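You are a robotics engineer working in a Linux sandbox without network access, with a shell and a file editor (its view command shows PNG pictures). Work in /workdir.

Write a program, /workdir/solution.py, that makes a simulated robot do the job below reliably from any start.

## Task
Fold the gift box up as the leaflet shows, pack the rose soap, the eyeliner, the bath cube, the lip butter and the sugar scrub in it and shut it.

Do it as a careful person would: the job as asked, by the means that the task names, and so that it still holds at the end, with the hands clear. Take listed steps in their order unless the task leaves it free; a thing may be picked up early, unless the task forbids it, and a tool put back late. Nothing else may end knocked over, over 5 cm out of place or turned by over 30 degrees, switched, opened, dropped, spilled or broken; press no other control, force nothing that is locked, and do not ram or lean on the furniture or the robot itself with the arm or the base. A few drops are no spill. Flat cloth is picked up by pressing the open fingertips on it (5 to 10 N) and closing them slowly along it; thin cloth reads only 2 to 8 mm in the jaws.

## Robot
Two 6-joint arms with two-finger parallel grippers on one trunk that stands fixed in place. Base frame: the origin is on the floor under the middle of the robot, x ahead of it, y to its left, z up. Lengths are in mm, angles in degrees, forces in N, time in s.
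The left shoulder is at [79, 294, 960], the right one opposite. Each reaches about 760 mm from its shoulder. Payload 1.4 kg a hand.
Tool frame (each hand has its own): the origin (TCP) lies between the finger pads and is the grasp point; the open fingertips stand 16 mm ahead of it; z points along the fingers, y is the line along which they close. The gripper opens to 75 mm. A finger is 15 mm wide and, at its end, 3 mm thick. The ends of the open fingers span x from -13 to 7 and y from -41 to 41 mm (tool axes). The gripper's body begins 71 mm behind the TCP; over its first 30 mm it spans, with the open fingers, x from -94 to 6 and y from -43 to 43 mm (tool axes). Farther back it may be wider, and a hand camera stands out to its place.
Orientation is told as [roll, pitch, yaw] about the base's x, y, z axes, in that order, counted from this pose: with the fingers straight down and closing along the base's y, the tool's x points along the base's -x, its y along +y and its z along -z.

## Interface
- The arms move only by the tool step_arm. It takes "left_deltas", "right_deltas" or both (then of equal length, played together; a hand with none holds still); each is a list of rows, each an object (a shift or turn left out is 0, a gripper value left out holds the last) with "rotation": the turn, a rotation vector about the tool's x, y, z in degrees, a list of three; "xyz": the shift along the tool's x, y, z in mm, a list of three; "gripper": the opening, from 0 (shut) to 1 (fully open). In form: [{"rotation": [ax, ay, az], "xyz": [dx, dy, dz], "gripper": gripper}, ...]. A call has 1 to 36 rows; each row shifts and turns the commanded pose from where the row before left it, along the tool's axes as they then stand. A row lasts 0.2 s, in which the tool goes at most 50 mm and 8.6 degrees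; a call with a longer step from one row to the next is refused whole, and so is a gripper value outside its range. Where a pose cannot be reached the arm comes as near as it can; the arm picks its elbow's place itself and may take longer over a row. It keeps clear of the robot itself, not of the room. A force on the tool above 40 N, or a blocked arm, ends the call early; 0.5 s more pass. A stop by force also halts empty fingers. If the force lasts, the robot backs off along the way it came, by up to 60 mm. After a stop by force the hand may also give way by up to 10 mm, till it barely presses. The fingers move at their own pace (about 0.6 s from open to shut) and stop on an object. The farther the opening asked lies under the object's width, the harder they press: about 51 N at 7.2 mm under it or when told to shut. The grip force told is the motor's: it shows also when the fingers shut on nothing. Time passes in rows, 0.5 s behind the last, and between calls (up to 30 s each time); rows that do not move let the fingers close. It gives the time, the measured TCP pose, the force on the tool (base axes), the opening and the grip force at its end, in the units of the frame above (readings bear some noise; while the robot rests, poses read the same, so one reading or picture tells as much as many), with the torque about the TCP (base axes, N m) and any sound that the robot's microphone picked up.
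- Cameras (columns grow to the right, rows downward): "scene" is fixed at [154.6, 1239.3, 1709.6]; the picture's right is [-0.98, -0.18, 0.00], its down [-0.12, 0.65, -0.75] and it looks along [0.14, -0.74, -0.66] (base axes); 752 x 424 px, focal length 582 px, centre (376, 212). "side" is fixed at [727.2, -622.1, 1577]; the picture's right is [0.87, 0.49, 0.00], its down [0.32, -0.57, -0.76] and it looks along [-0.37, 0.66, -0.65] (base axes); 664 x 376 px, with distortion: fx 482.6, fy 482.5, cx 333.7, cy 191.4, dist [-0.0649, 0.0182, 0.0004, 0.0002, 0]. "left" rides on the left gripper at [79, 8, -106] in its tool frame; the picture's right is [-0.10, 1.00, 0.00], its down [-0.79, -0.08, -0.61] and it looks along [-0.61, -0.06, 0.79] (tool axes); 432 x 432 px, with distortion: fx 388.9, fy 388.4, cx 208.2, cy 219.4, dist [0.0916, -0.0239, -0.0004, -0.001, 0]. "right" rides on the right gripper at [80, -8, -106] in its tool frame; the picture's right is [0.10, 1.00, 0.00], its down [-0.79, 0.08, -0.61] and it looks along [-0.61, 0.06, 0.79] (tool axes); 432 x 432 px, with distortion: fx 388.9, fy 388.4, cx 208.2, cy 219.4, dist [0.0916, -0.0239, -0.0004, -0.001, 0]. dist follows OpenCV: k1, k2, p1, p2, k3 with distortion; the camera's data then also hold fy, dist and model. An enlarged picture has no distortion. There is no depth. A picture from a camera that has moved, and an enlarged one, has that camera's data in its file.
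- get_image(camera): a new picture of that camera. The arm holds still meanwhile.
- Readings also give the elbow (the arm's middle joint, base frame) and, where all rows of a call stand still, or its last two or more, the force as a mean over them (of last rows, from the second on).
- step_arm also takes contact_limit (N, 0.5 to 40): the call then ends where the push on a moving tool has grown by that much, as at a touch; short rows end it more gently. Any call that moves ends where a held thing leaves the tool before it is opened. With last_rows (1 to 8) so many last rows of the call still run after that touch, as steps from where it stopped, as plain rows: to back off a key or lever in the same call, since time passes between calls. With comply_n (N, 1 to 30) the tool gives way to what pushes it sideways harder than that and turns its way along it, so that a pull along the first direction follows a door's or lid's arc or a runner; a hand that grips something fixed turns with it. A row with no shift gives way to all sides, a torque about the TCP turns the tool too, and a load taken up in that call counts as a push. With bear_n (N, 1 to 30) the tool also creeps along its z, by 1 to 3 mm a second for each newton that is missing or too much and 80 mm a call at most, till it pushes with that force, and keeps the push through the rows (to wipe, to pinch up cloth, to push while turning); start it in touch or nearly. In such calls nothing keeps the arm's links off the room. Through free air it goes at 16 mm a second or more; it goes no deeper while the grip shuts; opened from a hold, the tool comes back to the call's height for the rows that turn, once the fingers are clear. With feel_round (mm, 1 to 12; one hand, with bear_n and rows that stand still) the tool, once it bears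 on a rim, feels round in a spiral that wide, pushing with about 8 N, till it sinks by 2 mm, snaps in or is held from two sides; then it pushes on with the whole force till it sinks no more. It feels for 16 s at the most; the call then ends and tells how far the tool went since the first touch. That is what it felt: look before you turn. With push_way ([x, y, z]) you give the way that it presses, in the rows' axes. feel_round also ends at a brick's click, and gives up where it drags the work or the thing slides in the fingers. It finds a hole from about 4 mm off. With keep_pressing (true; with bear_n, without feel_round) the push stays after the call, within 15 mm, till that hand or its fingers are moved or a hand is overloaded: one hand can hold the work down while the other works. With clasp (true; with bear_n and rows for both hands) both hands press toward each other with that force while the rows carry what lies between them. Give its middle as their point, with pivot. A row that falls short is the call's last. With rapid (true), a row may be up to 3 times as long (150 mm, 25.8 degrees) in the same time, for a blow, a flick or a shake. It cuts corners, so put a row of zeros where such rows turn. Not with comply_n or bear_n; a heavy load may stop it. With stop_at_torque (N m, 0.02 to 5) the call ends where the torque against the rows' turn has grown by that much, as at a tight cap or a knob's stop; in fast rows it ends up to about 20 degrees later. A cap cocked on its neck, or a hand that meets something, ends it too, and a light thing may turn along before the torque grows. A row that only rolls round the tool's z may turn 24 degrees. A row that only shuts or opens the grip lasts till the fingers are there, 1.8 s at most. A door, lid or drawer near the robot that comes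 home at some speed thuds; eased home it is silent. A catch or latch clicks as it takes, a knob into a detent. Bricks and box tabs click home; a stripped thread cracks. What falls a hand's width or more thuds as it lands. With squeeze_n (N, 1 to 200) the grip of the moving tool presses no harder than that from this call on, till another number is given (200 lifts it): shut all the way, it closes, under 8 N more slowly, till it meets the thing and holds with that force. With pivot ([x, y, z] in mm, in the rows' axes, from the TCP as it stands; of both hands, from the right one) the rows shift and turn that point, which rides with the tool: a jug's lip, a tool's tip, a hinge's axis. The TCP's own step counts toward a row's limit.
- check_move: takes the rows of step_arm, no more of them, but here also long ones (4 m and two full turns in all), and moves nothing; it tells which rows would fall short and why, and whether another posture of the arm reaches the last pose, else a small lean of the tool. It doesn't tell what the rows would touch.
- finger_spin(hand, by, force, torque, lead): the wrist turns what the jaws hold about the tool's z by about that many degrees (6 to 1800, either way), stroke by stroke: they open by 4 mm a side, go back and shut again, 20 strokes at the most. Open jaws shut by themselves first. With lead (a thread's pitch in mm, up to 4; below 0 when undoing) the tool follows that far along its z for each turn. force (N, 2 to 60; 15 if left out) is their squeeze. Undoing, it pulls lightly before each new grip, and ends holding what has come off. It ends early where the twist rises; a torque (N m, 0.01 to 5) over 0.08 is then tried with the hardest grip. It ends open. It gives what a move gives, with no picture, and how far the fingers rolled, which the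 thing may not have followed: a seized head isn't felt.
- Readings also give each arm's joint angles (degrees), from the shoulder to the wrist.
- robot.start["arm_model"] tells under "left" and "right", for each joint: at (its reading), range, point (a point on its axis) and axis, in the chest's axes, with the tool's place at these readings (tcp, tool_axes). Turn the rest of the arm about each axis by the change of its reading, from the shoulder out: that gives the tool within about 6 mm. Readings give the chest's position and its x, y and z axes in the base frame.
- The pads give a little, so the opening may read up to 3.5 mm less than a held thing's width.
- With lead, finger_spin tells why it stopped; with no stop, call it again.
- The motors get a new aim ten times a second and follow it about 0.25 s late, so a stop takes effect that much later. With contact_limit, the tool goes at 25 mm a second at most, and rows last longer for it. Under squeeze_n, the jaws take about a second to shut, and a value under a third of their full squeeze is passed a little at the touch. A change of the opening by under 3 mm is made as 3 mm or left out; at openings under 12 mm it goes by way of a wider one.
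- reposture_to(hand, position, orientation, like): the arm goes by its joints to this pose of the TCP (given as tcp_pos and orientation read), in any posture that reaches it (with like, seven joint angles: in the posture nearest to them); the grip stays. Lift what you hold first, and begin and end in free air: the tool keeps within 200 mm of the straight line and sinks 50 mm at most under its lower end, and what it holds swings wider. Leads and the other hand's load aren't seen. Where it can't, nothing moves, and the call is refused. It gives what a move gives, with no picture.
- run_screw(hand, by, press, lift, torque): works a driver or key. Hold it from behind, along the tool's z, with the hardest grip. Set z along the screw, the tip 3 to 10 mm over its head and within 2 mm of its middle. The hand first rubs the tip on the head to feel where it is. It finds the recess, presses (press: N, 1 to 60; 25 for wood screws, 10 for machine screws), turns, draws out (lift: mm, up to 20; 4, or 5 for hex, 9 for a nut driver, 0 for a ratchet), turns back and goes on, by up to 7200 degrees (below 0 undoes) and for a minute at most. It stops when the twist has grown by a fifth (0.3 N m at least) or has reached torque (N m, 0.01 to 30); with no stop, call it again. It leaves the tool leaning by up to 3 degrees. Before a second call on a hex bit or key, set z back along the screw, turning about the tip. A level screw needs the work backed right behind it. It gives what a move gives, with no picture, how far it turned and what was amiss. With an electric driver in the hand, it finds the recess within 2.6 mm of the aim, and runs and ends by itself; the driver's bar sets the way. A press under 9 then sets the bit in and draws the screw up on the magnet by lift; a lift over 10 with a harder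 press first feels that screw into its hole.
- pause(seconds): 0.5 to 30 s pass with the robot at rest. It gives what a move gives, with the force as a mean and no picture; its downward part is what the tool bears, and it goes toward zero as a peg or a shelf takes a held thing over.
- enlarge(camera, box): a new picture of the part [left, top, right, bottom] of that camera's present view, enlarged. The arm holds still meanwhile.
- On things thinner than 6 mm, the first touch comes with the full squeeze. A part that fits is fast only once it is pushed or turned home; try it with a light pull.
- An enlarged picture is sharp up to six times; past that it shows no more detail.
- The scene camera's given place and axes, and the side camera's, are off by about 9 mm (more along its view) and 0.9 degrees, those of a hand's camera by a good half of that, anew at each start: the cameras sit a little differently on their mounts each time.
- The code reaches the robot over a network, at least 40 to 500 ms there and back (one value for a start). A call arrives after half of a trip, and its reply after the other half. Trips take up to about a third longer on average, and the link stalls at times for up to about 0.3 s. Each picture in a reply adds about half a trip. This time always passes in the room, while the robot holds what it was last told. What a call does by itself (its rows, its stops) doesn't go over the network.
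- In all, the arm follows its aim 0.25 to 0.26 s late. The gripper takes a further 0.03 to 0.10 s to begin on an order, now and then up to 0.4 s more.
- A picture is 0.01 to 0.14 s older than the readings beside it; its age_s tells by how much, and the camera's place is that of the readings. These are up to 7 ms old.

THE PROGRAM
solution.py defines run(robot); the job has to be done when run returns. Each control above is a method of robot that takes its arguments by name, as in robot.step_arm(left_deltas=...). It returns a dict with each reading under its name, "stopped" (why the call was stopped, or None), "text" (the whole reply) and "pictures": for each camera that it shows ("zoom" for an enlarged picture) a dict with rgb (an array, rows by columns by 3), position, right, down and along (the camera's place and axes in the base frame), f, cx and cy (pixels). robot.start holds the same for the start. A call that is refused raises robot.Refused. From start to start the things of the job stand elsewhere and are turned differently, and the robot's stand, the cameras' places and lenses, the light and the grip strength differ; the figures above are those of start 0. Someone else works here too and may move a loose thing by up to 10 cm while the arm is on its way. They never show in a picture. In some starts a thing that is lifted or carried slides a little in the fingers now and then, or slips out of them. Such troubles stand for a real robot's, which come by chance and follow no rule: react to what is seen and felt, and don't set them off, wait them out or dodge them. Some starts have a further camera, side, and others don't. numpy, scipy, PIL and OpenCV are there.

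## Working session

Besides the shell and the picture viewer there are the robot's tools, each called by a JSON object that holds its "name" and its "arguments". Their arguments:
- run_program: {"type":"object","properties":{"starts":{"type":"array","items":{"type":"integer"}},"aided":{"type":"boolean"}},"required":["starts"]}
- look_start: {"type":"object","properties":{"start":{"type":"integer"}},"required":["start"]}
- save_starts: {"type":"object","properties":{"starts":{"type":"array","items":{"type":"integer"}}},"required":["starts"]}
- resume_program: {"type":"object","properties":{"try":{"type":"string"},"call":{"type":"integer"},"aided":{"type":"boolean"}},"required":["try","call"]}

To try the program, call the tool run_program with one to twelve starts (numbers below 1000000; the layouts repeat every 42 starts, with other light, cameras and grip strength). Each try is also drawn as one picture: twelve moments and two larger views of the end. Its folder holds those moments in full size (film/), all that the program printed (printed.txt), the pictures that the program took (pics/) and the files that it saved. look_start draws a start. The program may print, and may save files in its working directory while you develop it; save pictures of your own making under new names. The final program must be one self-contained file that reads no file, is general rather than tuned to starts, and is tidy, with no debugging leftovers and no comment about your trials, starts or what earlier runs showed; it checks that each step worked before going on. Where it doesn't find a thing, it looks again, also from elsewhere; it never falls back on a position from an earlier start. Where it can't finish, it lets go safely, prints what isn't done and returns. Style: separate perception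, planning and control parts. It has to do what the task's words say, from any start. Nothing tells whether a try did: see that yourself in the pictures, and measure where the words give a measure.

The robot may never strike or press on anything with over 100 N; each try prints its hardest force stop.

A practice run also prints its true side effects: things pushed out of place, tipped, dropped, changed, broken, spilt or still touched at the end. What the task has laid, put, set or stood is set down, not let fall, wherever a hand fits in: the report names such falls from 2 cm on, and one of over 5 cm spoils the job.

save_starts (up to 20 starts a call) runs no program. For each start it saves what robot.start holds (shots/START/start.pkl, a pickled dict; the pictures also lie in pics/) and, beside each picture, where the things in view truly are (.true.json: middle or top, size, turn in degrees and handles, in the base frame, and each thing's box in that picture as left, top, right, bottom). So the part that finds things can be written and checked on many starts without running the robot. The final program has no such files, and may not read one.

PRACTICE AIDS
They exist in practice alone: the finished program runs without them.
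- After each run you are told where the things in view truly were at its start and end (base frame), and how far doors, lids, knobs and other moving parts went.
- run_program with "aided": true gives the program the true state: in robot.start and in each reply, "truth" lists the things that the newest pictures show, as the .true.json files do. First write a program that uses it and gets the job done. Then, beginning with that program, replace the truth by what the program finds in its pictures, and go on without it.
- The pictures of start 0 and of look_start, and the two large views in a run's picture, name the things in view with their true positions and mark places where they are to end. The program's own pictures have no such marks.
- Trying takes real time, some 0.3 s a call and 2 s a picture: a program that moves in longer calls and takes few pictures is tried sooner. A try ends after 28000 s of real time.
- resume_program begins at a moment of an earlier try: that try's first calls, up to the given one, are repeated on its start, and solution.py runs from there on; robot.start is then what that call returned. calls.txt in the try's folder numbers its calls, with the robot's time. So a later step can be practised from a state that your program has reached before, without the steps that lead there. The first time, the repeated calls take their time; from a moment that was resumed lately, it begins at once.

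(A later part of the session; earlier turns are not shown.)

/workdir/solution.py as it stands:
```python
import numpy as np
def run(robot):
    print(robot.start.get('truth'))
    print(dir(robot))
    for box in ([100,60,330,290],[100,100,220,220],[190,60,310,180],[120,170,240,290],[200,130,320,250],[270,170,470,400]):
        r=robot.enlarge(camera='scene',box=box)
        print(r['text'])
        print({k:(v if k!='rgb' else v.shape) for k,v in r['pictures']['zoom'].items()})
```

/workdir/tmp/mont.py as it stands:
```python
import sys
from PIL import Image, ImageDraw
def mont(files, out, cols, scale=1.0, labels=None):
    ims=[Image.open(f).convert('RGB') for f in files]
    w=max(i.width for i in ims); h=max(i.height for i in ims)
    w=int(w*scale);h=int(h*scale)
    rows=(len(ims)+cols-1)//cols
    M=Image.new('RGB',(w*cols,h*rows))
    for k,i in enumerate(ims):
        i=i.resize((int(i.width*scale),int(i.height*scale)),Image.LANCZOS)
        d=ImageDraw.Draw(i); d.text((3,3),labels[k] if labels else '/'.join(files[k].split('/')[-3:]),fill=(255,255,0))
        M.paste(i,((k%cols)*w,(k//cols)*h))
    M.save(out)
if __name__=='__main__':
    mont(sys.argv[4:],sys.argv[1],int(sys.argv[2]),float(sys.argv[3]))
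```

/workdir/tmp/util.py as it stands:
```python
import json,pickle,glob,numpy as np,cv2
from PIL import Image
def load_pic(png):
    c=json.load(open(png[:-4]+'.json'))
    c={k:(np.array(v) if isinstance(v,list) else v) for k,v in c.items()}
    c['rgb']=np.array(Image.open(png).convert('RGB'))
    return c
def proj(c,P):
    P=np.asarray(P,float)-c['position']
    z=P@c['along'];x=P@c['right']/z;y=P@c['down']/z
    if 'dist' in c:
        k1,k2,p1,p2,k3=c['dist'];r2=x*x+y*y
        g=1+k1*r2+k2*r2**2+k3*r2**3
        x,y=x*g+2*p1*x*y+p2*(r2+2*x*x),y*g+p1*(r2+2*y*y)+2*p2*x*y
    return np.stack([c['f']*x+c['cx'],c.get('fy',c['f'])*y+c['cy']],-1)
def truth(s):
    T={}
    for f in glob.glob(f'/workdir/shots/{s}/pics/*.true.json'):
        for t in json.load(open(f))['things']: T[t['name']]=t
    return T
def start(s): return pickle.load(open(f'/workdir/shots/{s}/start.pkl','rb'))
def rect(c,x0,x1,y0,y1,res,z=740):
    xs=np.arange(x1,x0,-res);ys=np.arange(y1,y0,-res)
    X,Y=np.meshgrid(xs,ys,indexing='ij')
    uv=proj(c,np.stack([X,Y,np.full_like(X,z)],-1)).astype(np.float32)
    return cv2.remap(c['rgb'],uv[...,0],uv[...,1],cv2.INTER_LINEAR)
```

View /workdir/tmp/lay0.png

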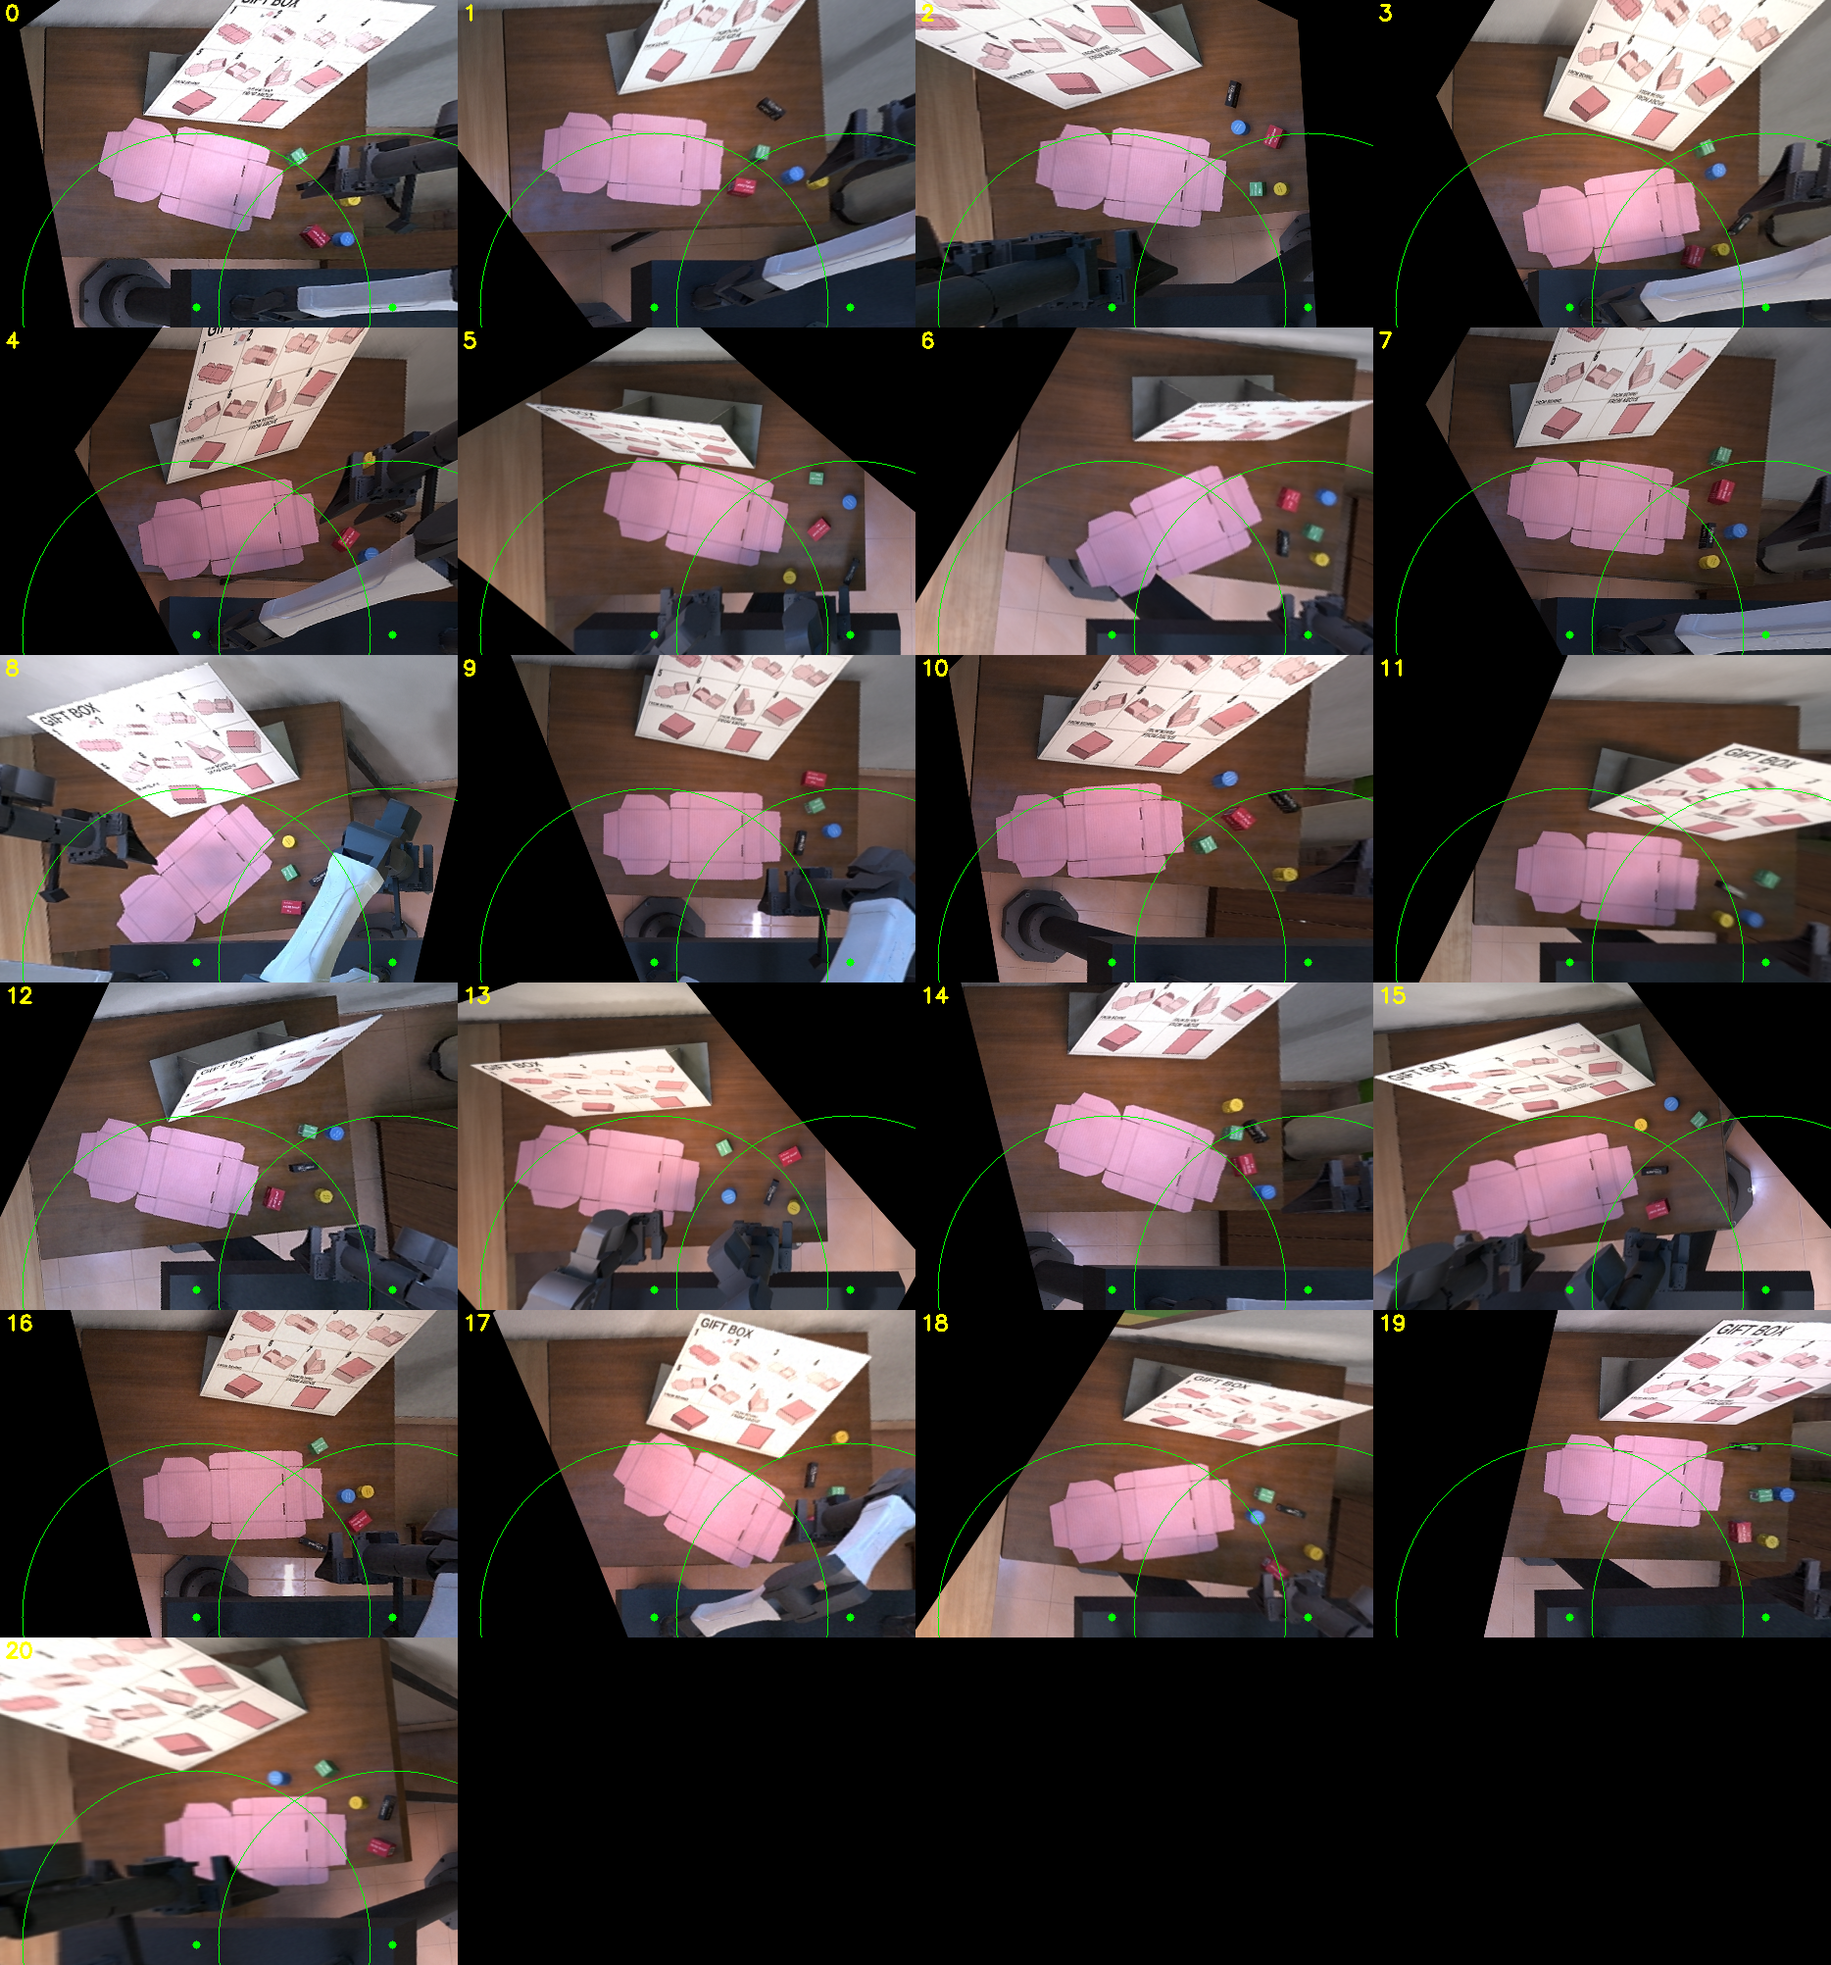

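View /workdir/tmp/lay1.png

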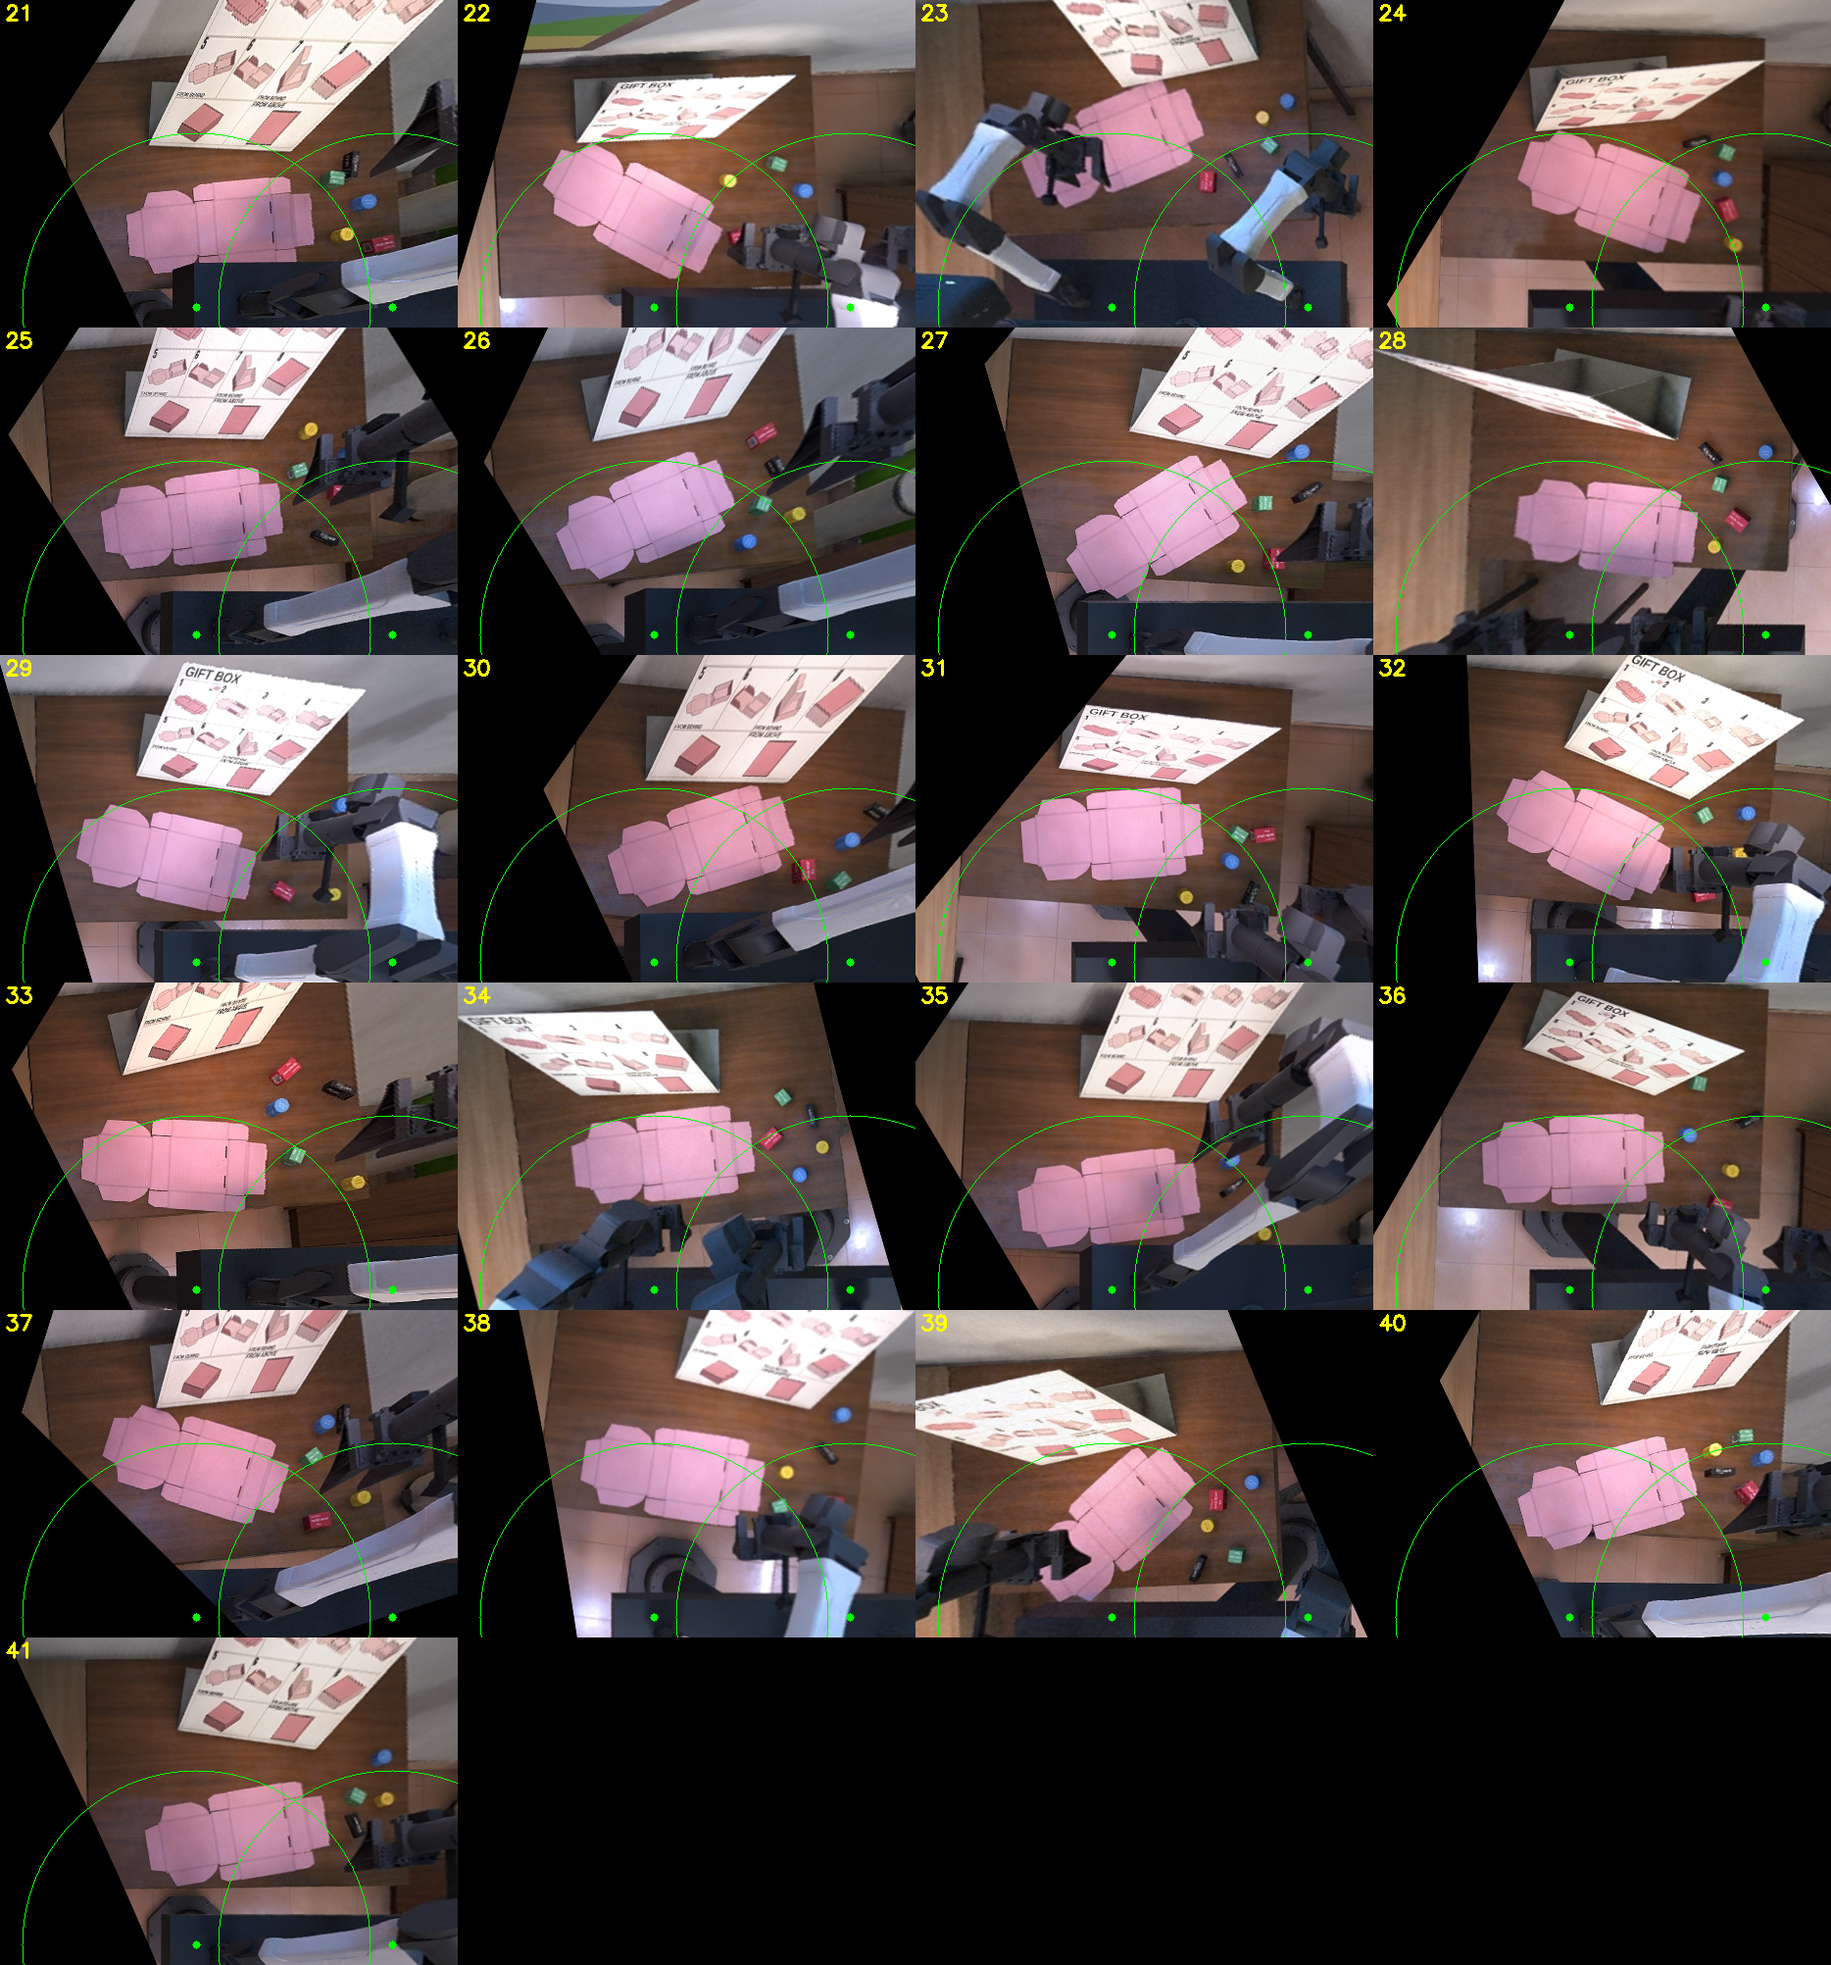

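```bash
cd /workdir; ls; ls runs
```

```text
pics
runs
shots
solution.py
start0
tmp
004_start3
```

```bash
cd /workdir
python3 - <<'E'
import sys;sys.path.insert(0,'tmp')
from util import *
from scipy.spatial.transform import Rotation as Rot
np.set_printoptions(precision=2,suppress=True,linewidth=200)
def zero(m):
    q=np.radians(m['at']);P=np.array(m['point'],float);A=np.array(m['axis'],float)
    tcp=np.array(m['tcp'],float);R=np.array(m['tool_axes']).T
    q0=np.radians([0,0,0,90,0,90,0])
    for i in range(6,-1,-1):
        if i==2: continue
        r=Rot.from_rotvec(A[i]/np.linalg.norm(A[i])*(q0[i]-q[i])).as_matrix()
        for j in range(i+1,7):
            P[j]=P[i]+r@(P[j]-P[i]);A[j]=r@A[j]
        tcp=P[i]+r@(tcp-P[i]);R=r@R
    return P,A,tcp,R
for side in ('left','right'):
    Z=[zero(start(s)['arm_model'][side]) for s in range(20)]
    for k in range(4):
        v=np.array([z[k] for z in Z]);print(side,k);print(v.mean(0), v.std(0).max())
for s in range(8):
    st=start(s);print(st['left_tcp_pos'],st['left_orientation'],st['right_tcp_pos'],st['right_orientation'],[ (st['pictures'][h]['f'],st['pictures'][h]['cx'],st['pictures'][h]['cy']) for h in ('left','right')])
E
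```

```text
left 0
[[ 60.   300.   -40.9 ]
 [ 80.   299.98  -0.  ]
 [ 80.   299.98  -0.  ]
 [ 80.   299.98 264.01]
 [324.99 299.98 324.  ]
 [398.99 300.   363.52]
 [434.29 300.01 324.01]] 0.05543926459395096
left 1
[[ 0.  0. -1.]
 [-0.  1.  0.]
 [ 0.  0.  0.]
 [-0.  1. -0.]
 [-0.  1. -0.]
 [-0.  0.  1.]
 [-1.  0. -0.]] 8.209114937735265e-05
left 2
[565.29 300.   280.01] 0.0645342078181279
left 3
[[ 0.  0.  1.]
 [ 0.  1. -0.]
 [-1. -0.  0.]] 8.076156719324381e-05
right 0
[[  60.   -300.    -40.9 ]
 [  80.   -299.96   -0.  ]
 [  80.   -299.96   -0.  ]
 [  79.99 -299.97  264.01]
 [ 324.99 -299.98  324.  ]
 [ 399.   -300.01  363.51]
 [ 434.29 -299.99  323.99]] 0.06128122829701188
right 1
[[ 0.  0.  1.]
 [-0.  1.  0.]
 [ 0.  0.  0.]
 [-0.  1.  0.]
 [-0.  1. -0.]
 [-0.  0. -1.]
 [ 1.  0. -0.]] 9.183251774062202e-05
right 2
[ 565.3 -300.   280. ] 0.06665116207926554
right 3
[[-0. -0.  1.]
 [ 0.  1.  0.]
 [-1.  0. -0.]] 9.657406173359286e-05
[336.9, 205.6, 951.9] [-0.1, 0.0, -0.2] [282.2, -430.4, 977.6] [-0.6, 0.0, -0.2] [(388.9, 208.2, 219.4), (388.9, 208.2, 219.4)]
[294.2, 158.5, 996.4] [0.1, -0.1, -0.2] [359.8, -476.4, 950.8] [-0.6, -0.1, -0.1] [(388.9, 208.2, 219.4), (388.9, 208.2, 219.4)]
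[266.5, 62.1, 982.4] [0.0, -0.1, -0.1] [290.5, -164.0, 1021.1] [0.1, 0.1, 0.1] [(388.9, 208.2, 219.4), (388.9, 208.2, 219.4)]
[271.4, 26.5, 975.6] [0.4, 0.1, -0.2] [311.4, -283.9, 1032.7] [0.2, -0.1, 0.1] [(388.9, 208.2, 219.4), (388.9, 208.2, 219.4)]
[320.0, 93.1, 952.9] [-0.3, 0.1, -0.2] [279.2, -572.5, 953.2] [-0.5, 0.1, -0.2] [(388.9, 208.2, 219.4), (388.9, 208.2, 219.4)]
[271.8, 35.2, 951.6] [-0.1, -0.3, -0.1] [310.5, -242.7, 993.2] [0.1, 0.3, 0.1] [(388.9, 208.2, 219.4), (388.9, 208.2, 219.4)]
[273.8, 7.7, 951.8] [0.0, -0.2, -0.2] [297.7, -259.4, 1022.9] [0.2, 0.0, 0.1] [(388.9, 208.2, 219.4), (388.9, 208.2, 219.4)]
[267.1, 56.3, 977.3] [-0.2, 0.1, -0.1] [331.4, -213.0, 951.9] [0.2, 0.3, 0.1] [(388.9, 208.2, 219.4), (388.9, 208.2, 219.4)]
```

```bash
cd /workdir; mkdir -p dev; cat > dev/e_base.py <<'E'
import numpy as np, cv2, pickle, time
from scipy.spatial.transform import Rotation as Rot
np.set_printoptions(precision=1,suppress=True,linewidth=200)
R0=np.diag([-1.,1.,-1.])
def rpy(a): return Rot.from_euler('xyz',a,degrees=True).as_matrix()@R0
def torpy(R): return Rot.from_matrix(R@R0).as_euler('xyz',degrees=True)
def rv(v): return Rot.from_rotvec(np.radians(v)).as_matrix()
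def logr(R): return np.degrees(Rot.from_matrix(R).as_rotvec())
LOG=[]
class Bot:
    def __init__(s,robot):
        s.robot=robot; s.r=dict(robot.start); s.cmd={}
        for h in ('left','right'): s.sync(h)
    def pose(s,h): return np.array(s.r[h+'_tcp_pos'],float),rpy(s.r[h+'_orientation'])
    def sync(s,h): s.cmd[h]=s.pose(h)
    def call(s,name,**k):
        r=getattr(s.robot,name)(**k); s.r.update(r); s.last=r
        LOG.append(dict(name=name,args=k,r={a:b for a,b in r.items() if a!='pictures'},cmd=dict(s.cmd),state={a:b for a,b in s.r.items() if a not in('pictures','truth','text','arm_model')}))
        return r
    def rows(s,h,poses,grip=None):
        p,R=s.cmd[h];out=[]
        for q,Q in poses:
            row={'xyz':[float(x) for x in R.T@(q-p)],'rotation':[float(x) for x in logr(R.T@Q)]}
            if grip is not None: row['gripper']=grip
            out.append(row);p,R=q,Q
        s.cmd[h]=(p,R);return out
    def line(s,h,p,R=None,v=40,w=8,n=None):
        p0,Q=s.cmd[h];p=np.array(p,float);R=Q if R is None else R
        d=logr(Q.T@R)
        n=n or max(1,int(np.ceil(max(np.linalg.norm(p-p0)/v,np.linalg.norm(d)/w))))
        return [(p0+(p-p0)*(i+1)/n,Q@rv(d*(i+1)/n)) for i in range(n)]
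    def play(s,h,poses,grip=None,**k):
        for i in range(0,len(poses),36):
            r=s.call('step_arm',**{h+'_deltas':s.rows(h,poses[i:i+36],grip)},**k)
            if r['stopped']: s.sync(h);break
        return r
    def go(s,h,p,R=None,grip=None,v=40,w=8,n=None,**k):
        return s.play(h,s.line(h,p,R,v,w,n),grip,**k)
    def show(s,h,tag=''):
        p,R=s.pose(h);c,C=s.cmd[h]
        print(tag,h,'t',s.r['time'],'p',p,'err',p-c,logr(R@C.T),'F',np.array(s.r[h+'_wrist_force']),'w',s.r[h+'_width'],s.last.get('stopped'))
def save(): pickle.dump(LOG,open('log.pkl','wb'))
E
cat > dev/e1.py <<'E'
def run(robot):
    b=Bot(robot)
    r=b.go('left',[300,200,1000],rpy([0,0,0]));print(r['text'],list(r['pictures']),r.keys());b.show('left')
    for p,a in (([300,200,900],[0,0,0]),([400,200,900],[0,0,0]),([400,100,900],[0,0,0]),([400,100,800],[0,0,0]),([450,100,900],[0,25,0]),([450,200,900],[0,25,-60]),([400,100,900],[0,0,60]),([450,100,800],[0,0,-90])):
        r=b.go('left',p,rpy(a));b.show('left')
        r=b.call('get_image',camera='left')
    print(r['text'])
    r=b.call('get_image',camera='scene')
    r=b.call('get_image',camera='side')
    r=b.call('check_move',left_deltas=[{'xyz':[0,0,-500]},{'xyz':[0,900,0]}]);print(r['text'])
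    save()
E
cat dev/e_base.py dev/e1.py > solution.py
```

```text
(no output)
```

{"name": "run_program", "arguments": {"starts": [9]}}

```text
start 9: the program ran to its end; ended at 19 s after 20 calls; force stops 0; side effects: gift is still touched; picture: runs/005_start9/film.png
truly, at the start (base frame, mm): gift box middle [464.0, 82.0, 741.0], turned 0.0 degrees; rose soap middle [637.0, -216.0, 750.0], turned -101.0 degrees; gift box inside top [464.0, 84.0, 743.0], turned 0.0 degrees; eyeliner middle [442.0, -173.0, 749.0], turned -11.0 degrees; bath cube middle [556.0, -219.0, 750.0], turned 115.0 degrees; lip butter middle [333.0, -242.0, 749.0], turned 39.0 degrees; sugar scrub middle [480.0, -273.0, 750.0], turned 32.0 degrees; gift box left side middle [355.0, 82.0, 741.0], turned to -0.0 degrees (shut 90.0, open 0.0); gift box left front ear middle [355.0, -30.0, 741.0], turned to -0.0 degrees (shut 90.0, open 0.0); gift box left back ear middle [356.0, 195.0, 741.0], turned to 0.0 degrees (shut 90.0, open 0.0); gift box front wall middle [463.0, -31.0, 741.0], turned to -0.0 degrees (shut 90.0, open 0.0); gift box wall top middle [463.0, -61.0, 741.0], turned to -0.0 degrees (shut 90.0, open 0.0); gift box inner wall middle [463.0, -91.0, 741.0], turned to -0.0 degrees (shut 90.0, open 0.0); gift box back wall middle [464.0, 195.0, 741.0], turned to -0.0 degrees (shut 90.0, open 0.0); gift box left lid wing middle [367.0, 307.0, 741.0], turned to 0.0 degrees (shut 90.0, open 0.0); gift box right side middle [572.0, 82.0, 741.0], turned to -0.0 degrees (shut 90.0, open 0.0)
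truly, at the end (base frame, mm): gift box middle [464.0, 82.0, 741.0], turned 0.0 degrees; rose soap middle [637.0, -216.0, 750.0], turned -101.0 degrees; gift box inside top [464.0, 84.0, 743.0], turned 0.0 degrees; eyeliner middle [442.0, -173.0, 749.0], turned -11.0 degrees; bath cube middle [556.0, -219.0, 750.0], turned 115.0 degrees; lip butter middle [333.0, -242.0, 749.0], turned 39.0 degrees; sugar scrub middle [480.0, -273.0, 750.0], turned 32.0 degrees; gift box left side middle [355.0, 83.0, 741.0], turned to 0.0 degrees (shut 90.0, open 0.0); gift box back wall middle [464.0, 195.0, 741.0], turned to 0.0 degrees (shut 90.0, open 0.0); gift box front wall middle [463.0, -31.0, 742.0], turned to 0.0 degrees (shut 90.0, open 0.0); gift box left back ear middle [356.0, 195.0, 741.0], turned to 0.0 degrees (shut 90.0, open 0.0); gift box right side middle [572.0, 82.0, 742.0], turned to -0.0 degrees (shut 90.0, open 0.0); gift box left front ear middle [355.0, -30.0, 742.0], turned to 0.0 degrees (shut 90.0, open 0.0); gift box wall top middle [463.0, -61.0, 742.0], turned to -0.0 degrees (shut 90.0, open 0.0); gift box right back ear middle [572.0, 194.0, 741.0], turned to 0.0 degrees (shut 90.0, open 0.0); gift box inner wall middle [463.0, -91.0, 742.0], turned to -0.0 degrees (shut 90.0, open 0.0)
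truly, parts that move: gift box left side turns from 90 (shut) to 0 (open) degrees: -0 at the start, -0 to -0 on the way, 0 at the end; gift box left front ear turns from 90 (shut) to 0 (open) degrees: -0 at the start, -0 to -0 on the way, 0 at the end; gift box left back ear turns from 90 (shut) to 0 (open) degrees: 0 at the start, 0 to 0 on the way, 0 at the end; gift box front wall turns from 90 (shut) to 0 (open) degrees: -0 at the start, -0 to -0 on the way, 0 at the end; gift box wall top turns from 90 (shut) to 0 (open) degrees: -0 at the start, -0 to -0 on the way, -0 at the end; gift box inner wall turns from 90 (shut) to 0 (open) degrees: -0 at the start, -0 to -0 on the way, -0 at the end; gift box back wall turns from 90 (shut) to 0 (open) degrees: -0 at the start, -0 to -0 on the way, 0 at the end; gift box left lid wing turns from 90 (shut) to 0 (open) degrees: 0 at the start, 0 to 0 on the way, 0 at the end
time: 1.4
left_tcp_pos: [300.4, 199.2, 1000.4]
left_orientation: [0.0, -0.1, 0.1]
left_wrist_force: [-1.4, -0.4, -1.9]
left_moment: [-0.02, -0.02, 0.0]
left_width: 75.1
left_grip_force: 0.1
left_joint angles: [19.6, 6.5, 0.0, 93.0, 80.3, 90.1, 19.7]
left_elbow: [106.9, 282.9, 1222.1]
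right_tcp_pos: [292.3, -264.7, 1013.1]
right_orientation: [0.2, 0.1, 0.1]
right_wrist_force: [-0.6, -0.7, 0.2]
right_moment: [-0.01, 0.01, -0.01]
right_width: 75.1
right_grip_force: 0.1
right_joint angles: [7.2, 1.8, 0.0, 95.3, 83.0, 89.8, 7.0]
right_elbow: [87.9, -296.0, 1224.0]
left joints allow a turn about the tool's z of: [140.0, -100.0]
chest position: [-0.1, -0.1, 959.9]
chest axes: [[1.0, 0.0, 0.0], [0.0, 1.0, 0.0], [0.0, 0.0, 1.0]] [] dict_keys(['stopped', 'text', 'time', 'left_tcp_pos', 'left_orientation', 'left_wrist_force', 'left_moment', 'left_width', 'left_grip_force', 'left_joint angles', 'left_elbow', 'right_tcp_pos', 'right_orientation', 'right_wrist_force', 'right_moment', 'right_width', 'right_grip_force', 'right_joint angles', 'right_elbow', "left joints allow a turn about the tool's z of", 'chest position', 'chest axes', 'pictures'])
 left t 1.4 p [ 300.4  199.2 1000.4] err [ 0.4 -0.8  0.4] [ 0.  -0.1  0.1] F [-1.4 -0.4 -1.9] w 75.1 None
 left t 2.6 p [299.4 199.6 902.6] err [-0.6 -0.4  2.6] [ 0.  -0.2 -0. ] F [ 1.6 -1.   0.9] w 75.1 None
 left t 3.8 p [399.4 200.8 900.3] err [-0.6  0.8  0.3] [ 0.1 -0.2  0. ] F [-2.5  1.4  0.3] w 75.1 None
 left t 5.1 p [399.8 100.4 900.1] err [-0.2  0.4  0.1] [-0.1 -0.2 -0.2] F [-2.5  2.  -0.1] w 75.1 None
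 left t 6.3 p [400.8  98.9 801.3] err [ 0.8 -1.1  1.3] [-0.2 -0.2 -0.2] F [-0.5  0.3  1.1] w 75.1 None
 left t 7.6 p [428.1 100.1 855.6] err [-21.9   0.1 -44.4] [  0.2 -11.9  -0.1] F [-0.5  1.2  1.1] w 75.1 None
 left t 9.9 p [427.1 200.4 854.1] err [-22.9   0.4 -45.9] [  0.1 -11.4   0.1] F [ 2.9 -1.1  0.9] w 75.1 None
 left t 13.7 p [376.8 100.5 844.3] err [-23.2   0.5 -55.7] [ -0.2 -11.5  -0.1] F [ 3.  -1.7  0. ] w 75.1 None
 left t 18.2 p [440.3  92.2 764.7] err [ -9.7  -7.8 -35.3] [ -2.  -10.3   1.8] F [-5.6 -4.  22.5] w 75.1 None
taken
left hand would fall short: row 1, 2 (row 1: joint 4 at its end (1 is at the shoulder); short by 198.0 mm and 0.0 degrees; no clear posture reaches the last pose from here)
```

```bash
cd /workdir; d=$(ls -d runs/* | tail -1); cat $d/printed.txt; ls $d $d/pics
```

```text
time: 1.4
left_tcp_pos: [300.4, 199.2, 1000.4]
left_orientation: [0.0, -0.1, 0.1]
left_wrist_force: [-1.4, -0.4, -1.9]
left_moment: [-0.02, -0.02, 0.0]
left_width: 75.1
left_grip_force: 0.1
left_joint angles: [19.6, 6.5, 0.0, 93.0, 80.3, 90.1, 19.7]
left_elbow: [106.9, 282.9, 1222.1]
right_tcp_pos: [292.3, -264.7, 1013.1]
right_orientation: [0.2, 0.1, 0.1]
right_wrist_force: [-0.6, -0.7, 0.2]
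right_moment: [-0.01, 0.01, -0.01]
right_width: 75.1
right_grip_force: 0.1
right_joint angles: [7.2, 1.8, 0.0, 95.3, 83.0, 89.8, 7.0]
right_elbow: [87.9, -296.0, 1224.0]
left joints allow a turn about the tool's z of: [140.0, -100.0]
chest position: [-0.1, -0.1, 959.9]
chest axes: [[1.0, 0.0, 0.0], [0.0, 1.0, 0.0], [0.0, 0.0, 1.0]] [] dict_keys(['stopped', 'text', 'time', 'left_tcp_pos', 'left_orientation', 'left_wrist_force', 'left_moment', 'left_width', 'left_grip_force', 'left_joint angles', 'left_elbow', 'right_tcp_pos', 'right_orientation', 'right_wrist_force', 'right_moment', 'right_width', 'right_grip_force', 'right_joint angles', 'right_elbow', "left joints allow a turn about the tool's z of", 'chest position', 'chest axes', 'pictures'])
 left t 1.4 p [ 300.4  199.2 1000.4] err [ 0.4 -0.8  0.4] [ 0.  -0.1  0.1] F [-1.4 -0.4 -1.9] w 75.1 None
 left t 2.6 p [299.4 199.6 902.6] err [-0.6 -0.4  2.6] [ 0.  -0.2 -0. ] F [ 1.6 -1.   0.9] w 75.1 None
 left t 3.8 p [399.4 200.8 900.3] err [-0.6  0.8  0.3] [ 0.1 -0.2  0. ] F [-2.5  1.4  0.3] w 75.1 None
 left t 5.1 p [399.8 100.4 900.1] err [-0.2  0.4  0.1] [-0.1 -0.2 -0.2] F [-2.5  2.  -0.1] w 75.1 None
 left t 6.3 p [400.8  98.9 801.3] err [ 0.8 -1.1  1.3] [-0.2 -0.2 -0.2] F [-0.5  0.3  1.1] w 75.1 None
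 left t 7.6 p [428.1 100.1 855.6] err [-21.9   0.1 -44.4] [  0.2 -11.9  -0.1] F [-0.5  1.2  1.1] w 75.1 None
 left t 9.9 p [427.1 200.4 854.1] err [-22.9   0.4 -45.9] [  0.1 -11.4   0.1] F [ 2.9 -1.1  0.9] w 75.1 None
 left t 13.7 p [376.8 100.5 844.3] err [-23.2   0.5 -55.7] [ -0.2 -11.5  -0.1] F [ 3.  -1.7  0. ] w 75.1 None
 left t 18.2 p [440.3  92.2 764.7] err [ -9.7  -7.8 -35.3] [ -2.  -10.3   1.8] F [-5.6 -4.  22.5] w 75.1 None
taken
left hand would fall short: row 1, 2 (row 1: joint 4 at its end (1 is at the shoulder); short by 198.0 mm and 0.0 degrees; no clear posture reaches the last pose from here)
runs/005_start9:
calls.txt
film
film.png
log.pkl
pics
printed.txt
solution.py

runs/005_start9/pics:
000_left.json
000_left.png
000_right.json
000_right.png
000_scene.json
000_scene.png
000_side.json
000_side.png
003_left.json
003_left.png
005_left.json
005_left.png
008_left.json
008_left.png
010_left.json
010_left.png
012_left.json
012_left.png
014_left.json
014_left.png
017_left.json
017_left.png
019_left.json
019_left.png
020_scene.json
020_scene.png
021_side.json
021_side.png
```

```bash
cd /workdir; d=runs/005_start9; python3 -c "
import pickle
L=pickle.load(open('$d/log.pkl','rb'))
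for i,l in enumerate(L):
    t=l['r']['text'].split('\n')
    print(i+1,l['name'],[x for x in t if not x.startswith(('left_','right_','chest'))])
"; python3 tmp/mont.py tmp/m.png 4 1 $d/pics/0{03,05,08,10,12,14,17,19}_left.png; cat $d/pics/003_left.json
```

```text
1 step_arm ['time: 1.4', "left joints allow a turn about the tool's z of: [140.0, -100.0]"]
2 step_arm ['time: 2.6', "left joints allow a turn about the tool's z of: [140.0, -100.0]"]
3 get_image ['taken']
4 step_arm ['time: 3.8', "left joints allow a turn about the tool's z of: [140.0, -100.0]"]
5 get_image ['taken']
6 step_arm ['time: 5.1', "left joints allow a turn about the tool's z of: [150.0, -90.0]"]
7 get_image ['taken']
8 step_arm ['time: 6.3', "left joints allow a turn about the tool's z of: [150.0, -90.0]"]
9 get_image ['taken']
10 step_arm ['time: 7.6', 'left hand out of reach, approached as far as the arm can: row 3 (row 3: joint 4 at its end (1 is at the shoulder); short by 24.0 mm and 5.0 degrees)', "left joints allow a turn about the tool's z of: [10.0, -90.0]"]
11 get_image ['taken']
12 step_arm ['time: 9.9', "left joints allow a turn about the tool's z of: [90.0, -150.0]"]
13 get_image ['taken']
14 step_arm ['time: 13.7', "left joints allow a turn about the tool's z of: [210.0, -30.0]"]
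15 get_image ['taken']
16 step_arm ['time: 18.2', "left joints allow a turn about the tool's z of: [60.0, -180.0]"]
17 get_image ['taken']
18 get_image ['taken']
19 get_image ['taken']
20 check_move ['left hand would fall short: row 1, 2 (row 1: joint 4 at its end (1 is at the shoulder); short by 198.0 mm and 0.0 degrees; no clear posture reaches the last pose from here)']
{"position": [219.0, 207.0, 1009.9], "right": [0.0981, 0.9951, 0.0013], "down": [0.7842, -0.0781, 0.6156], "along": [0.6127, -0.0593, -0.788], "f": 388.9, "cx": 208.2, "cy": 219.4, "fy": 388.4, "dist": [0.0916, -0.0239, -0.0004, -0.001, 0], "model": "radial", "age_s": 0.034}
```

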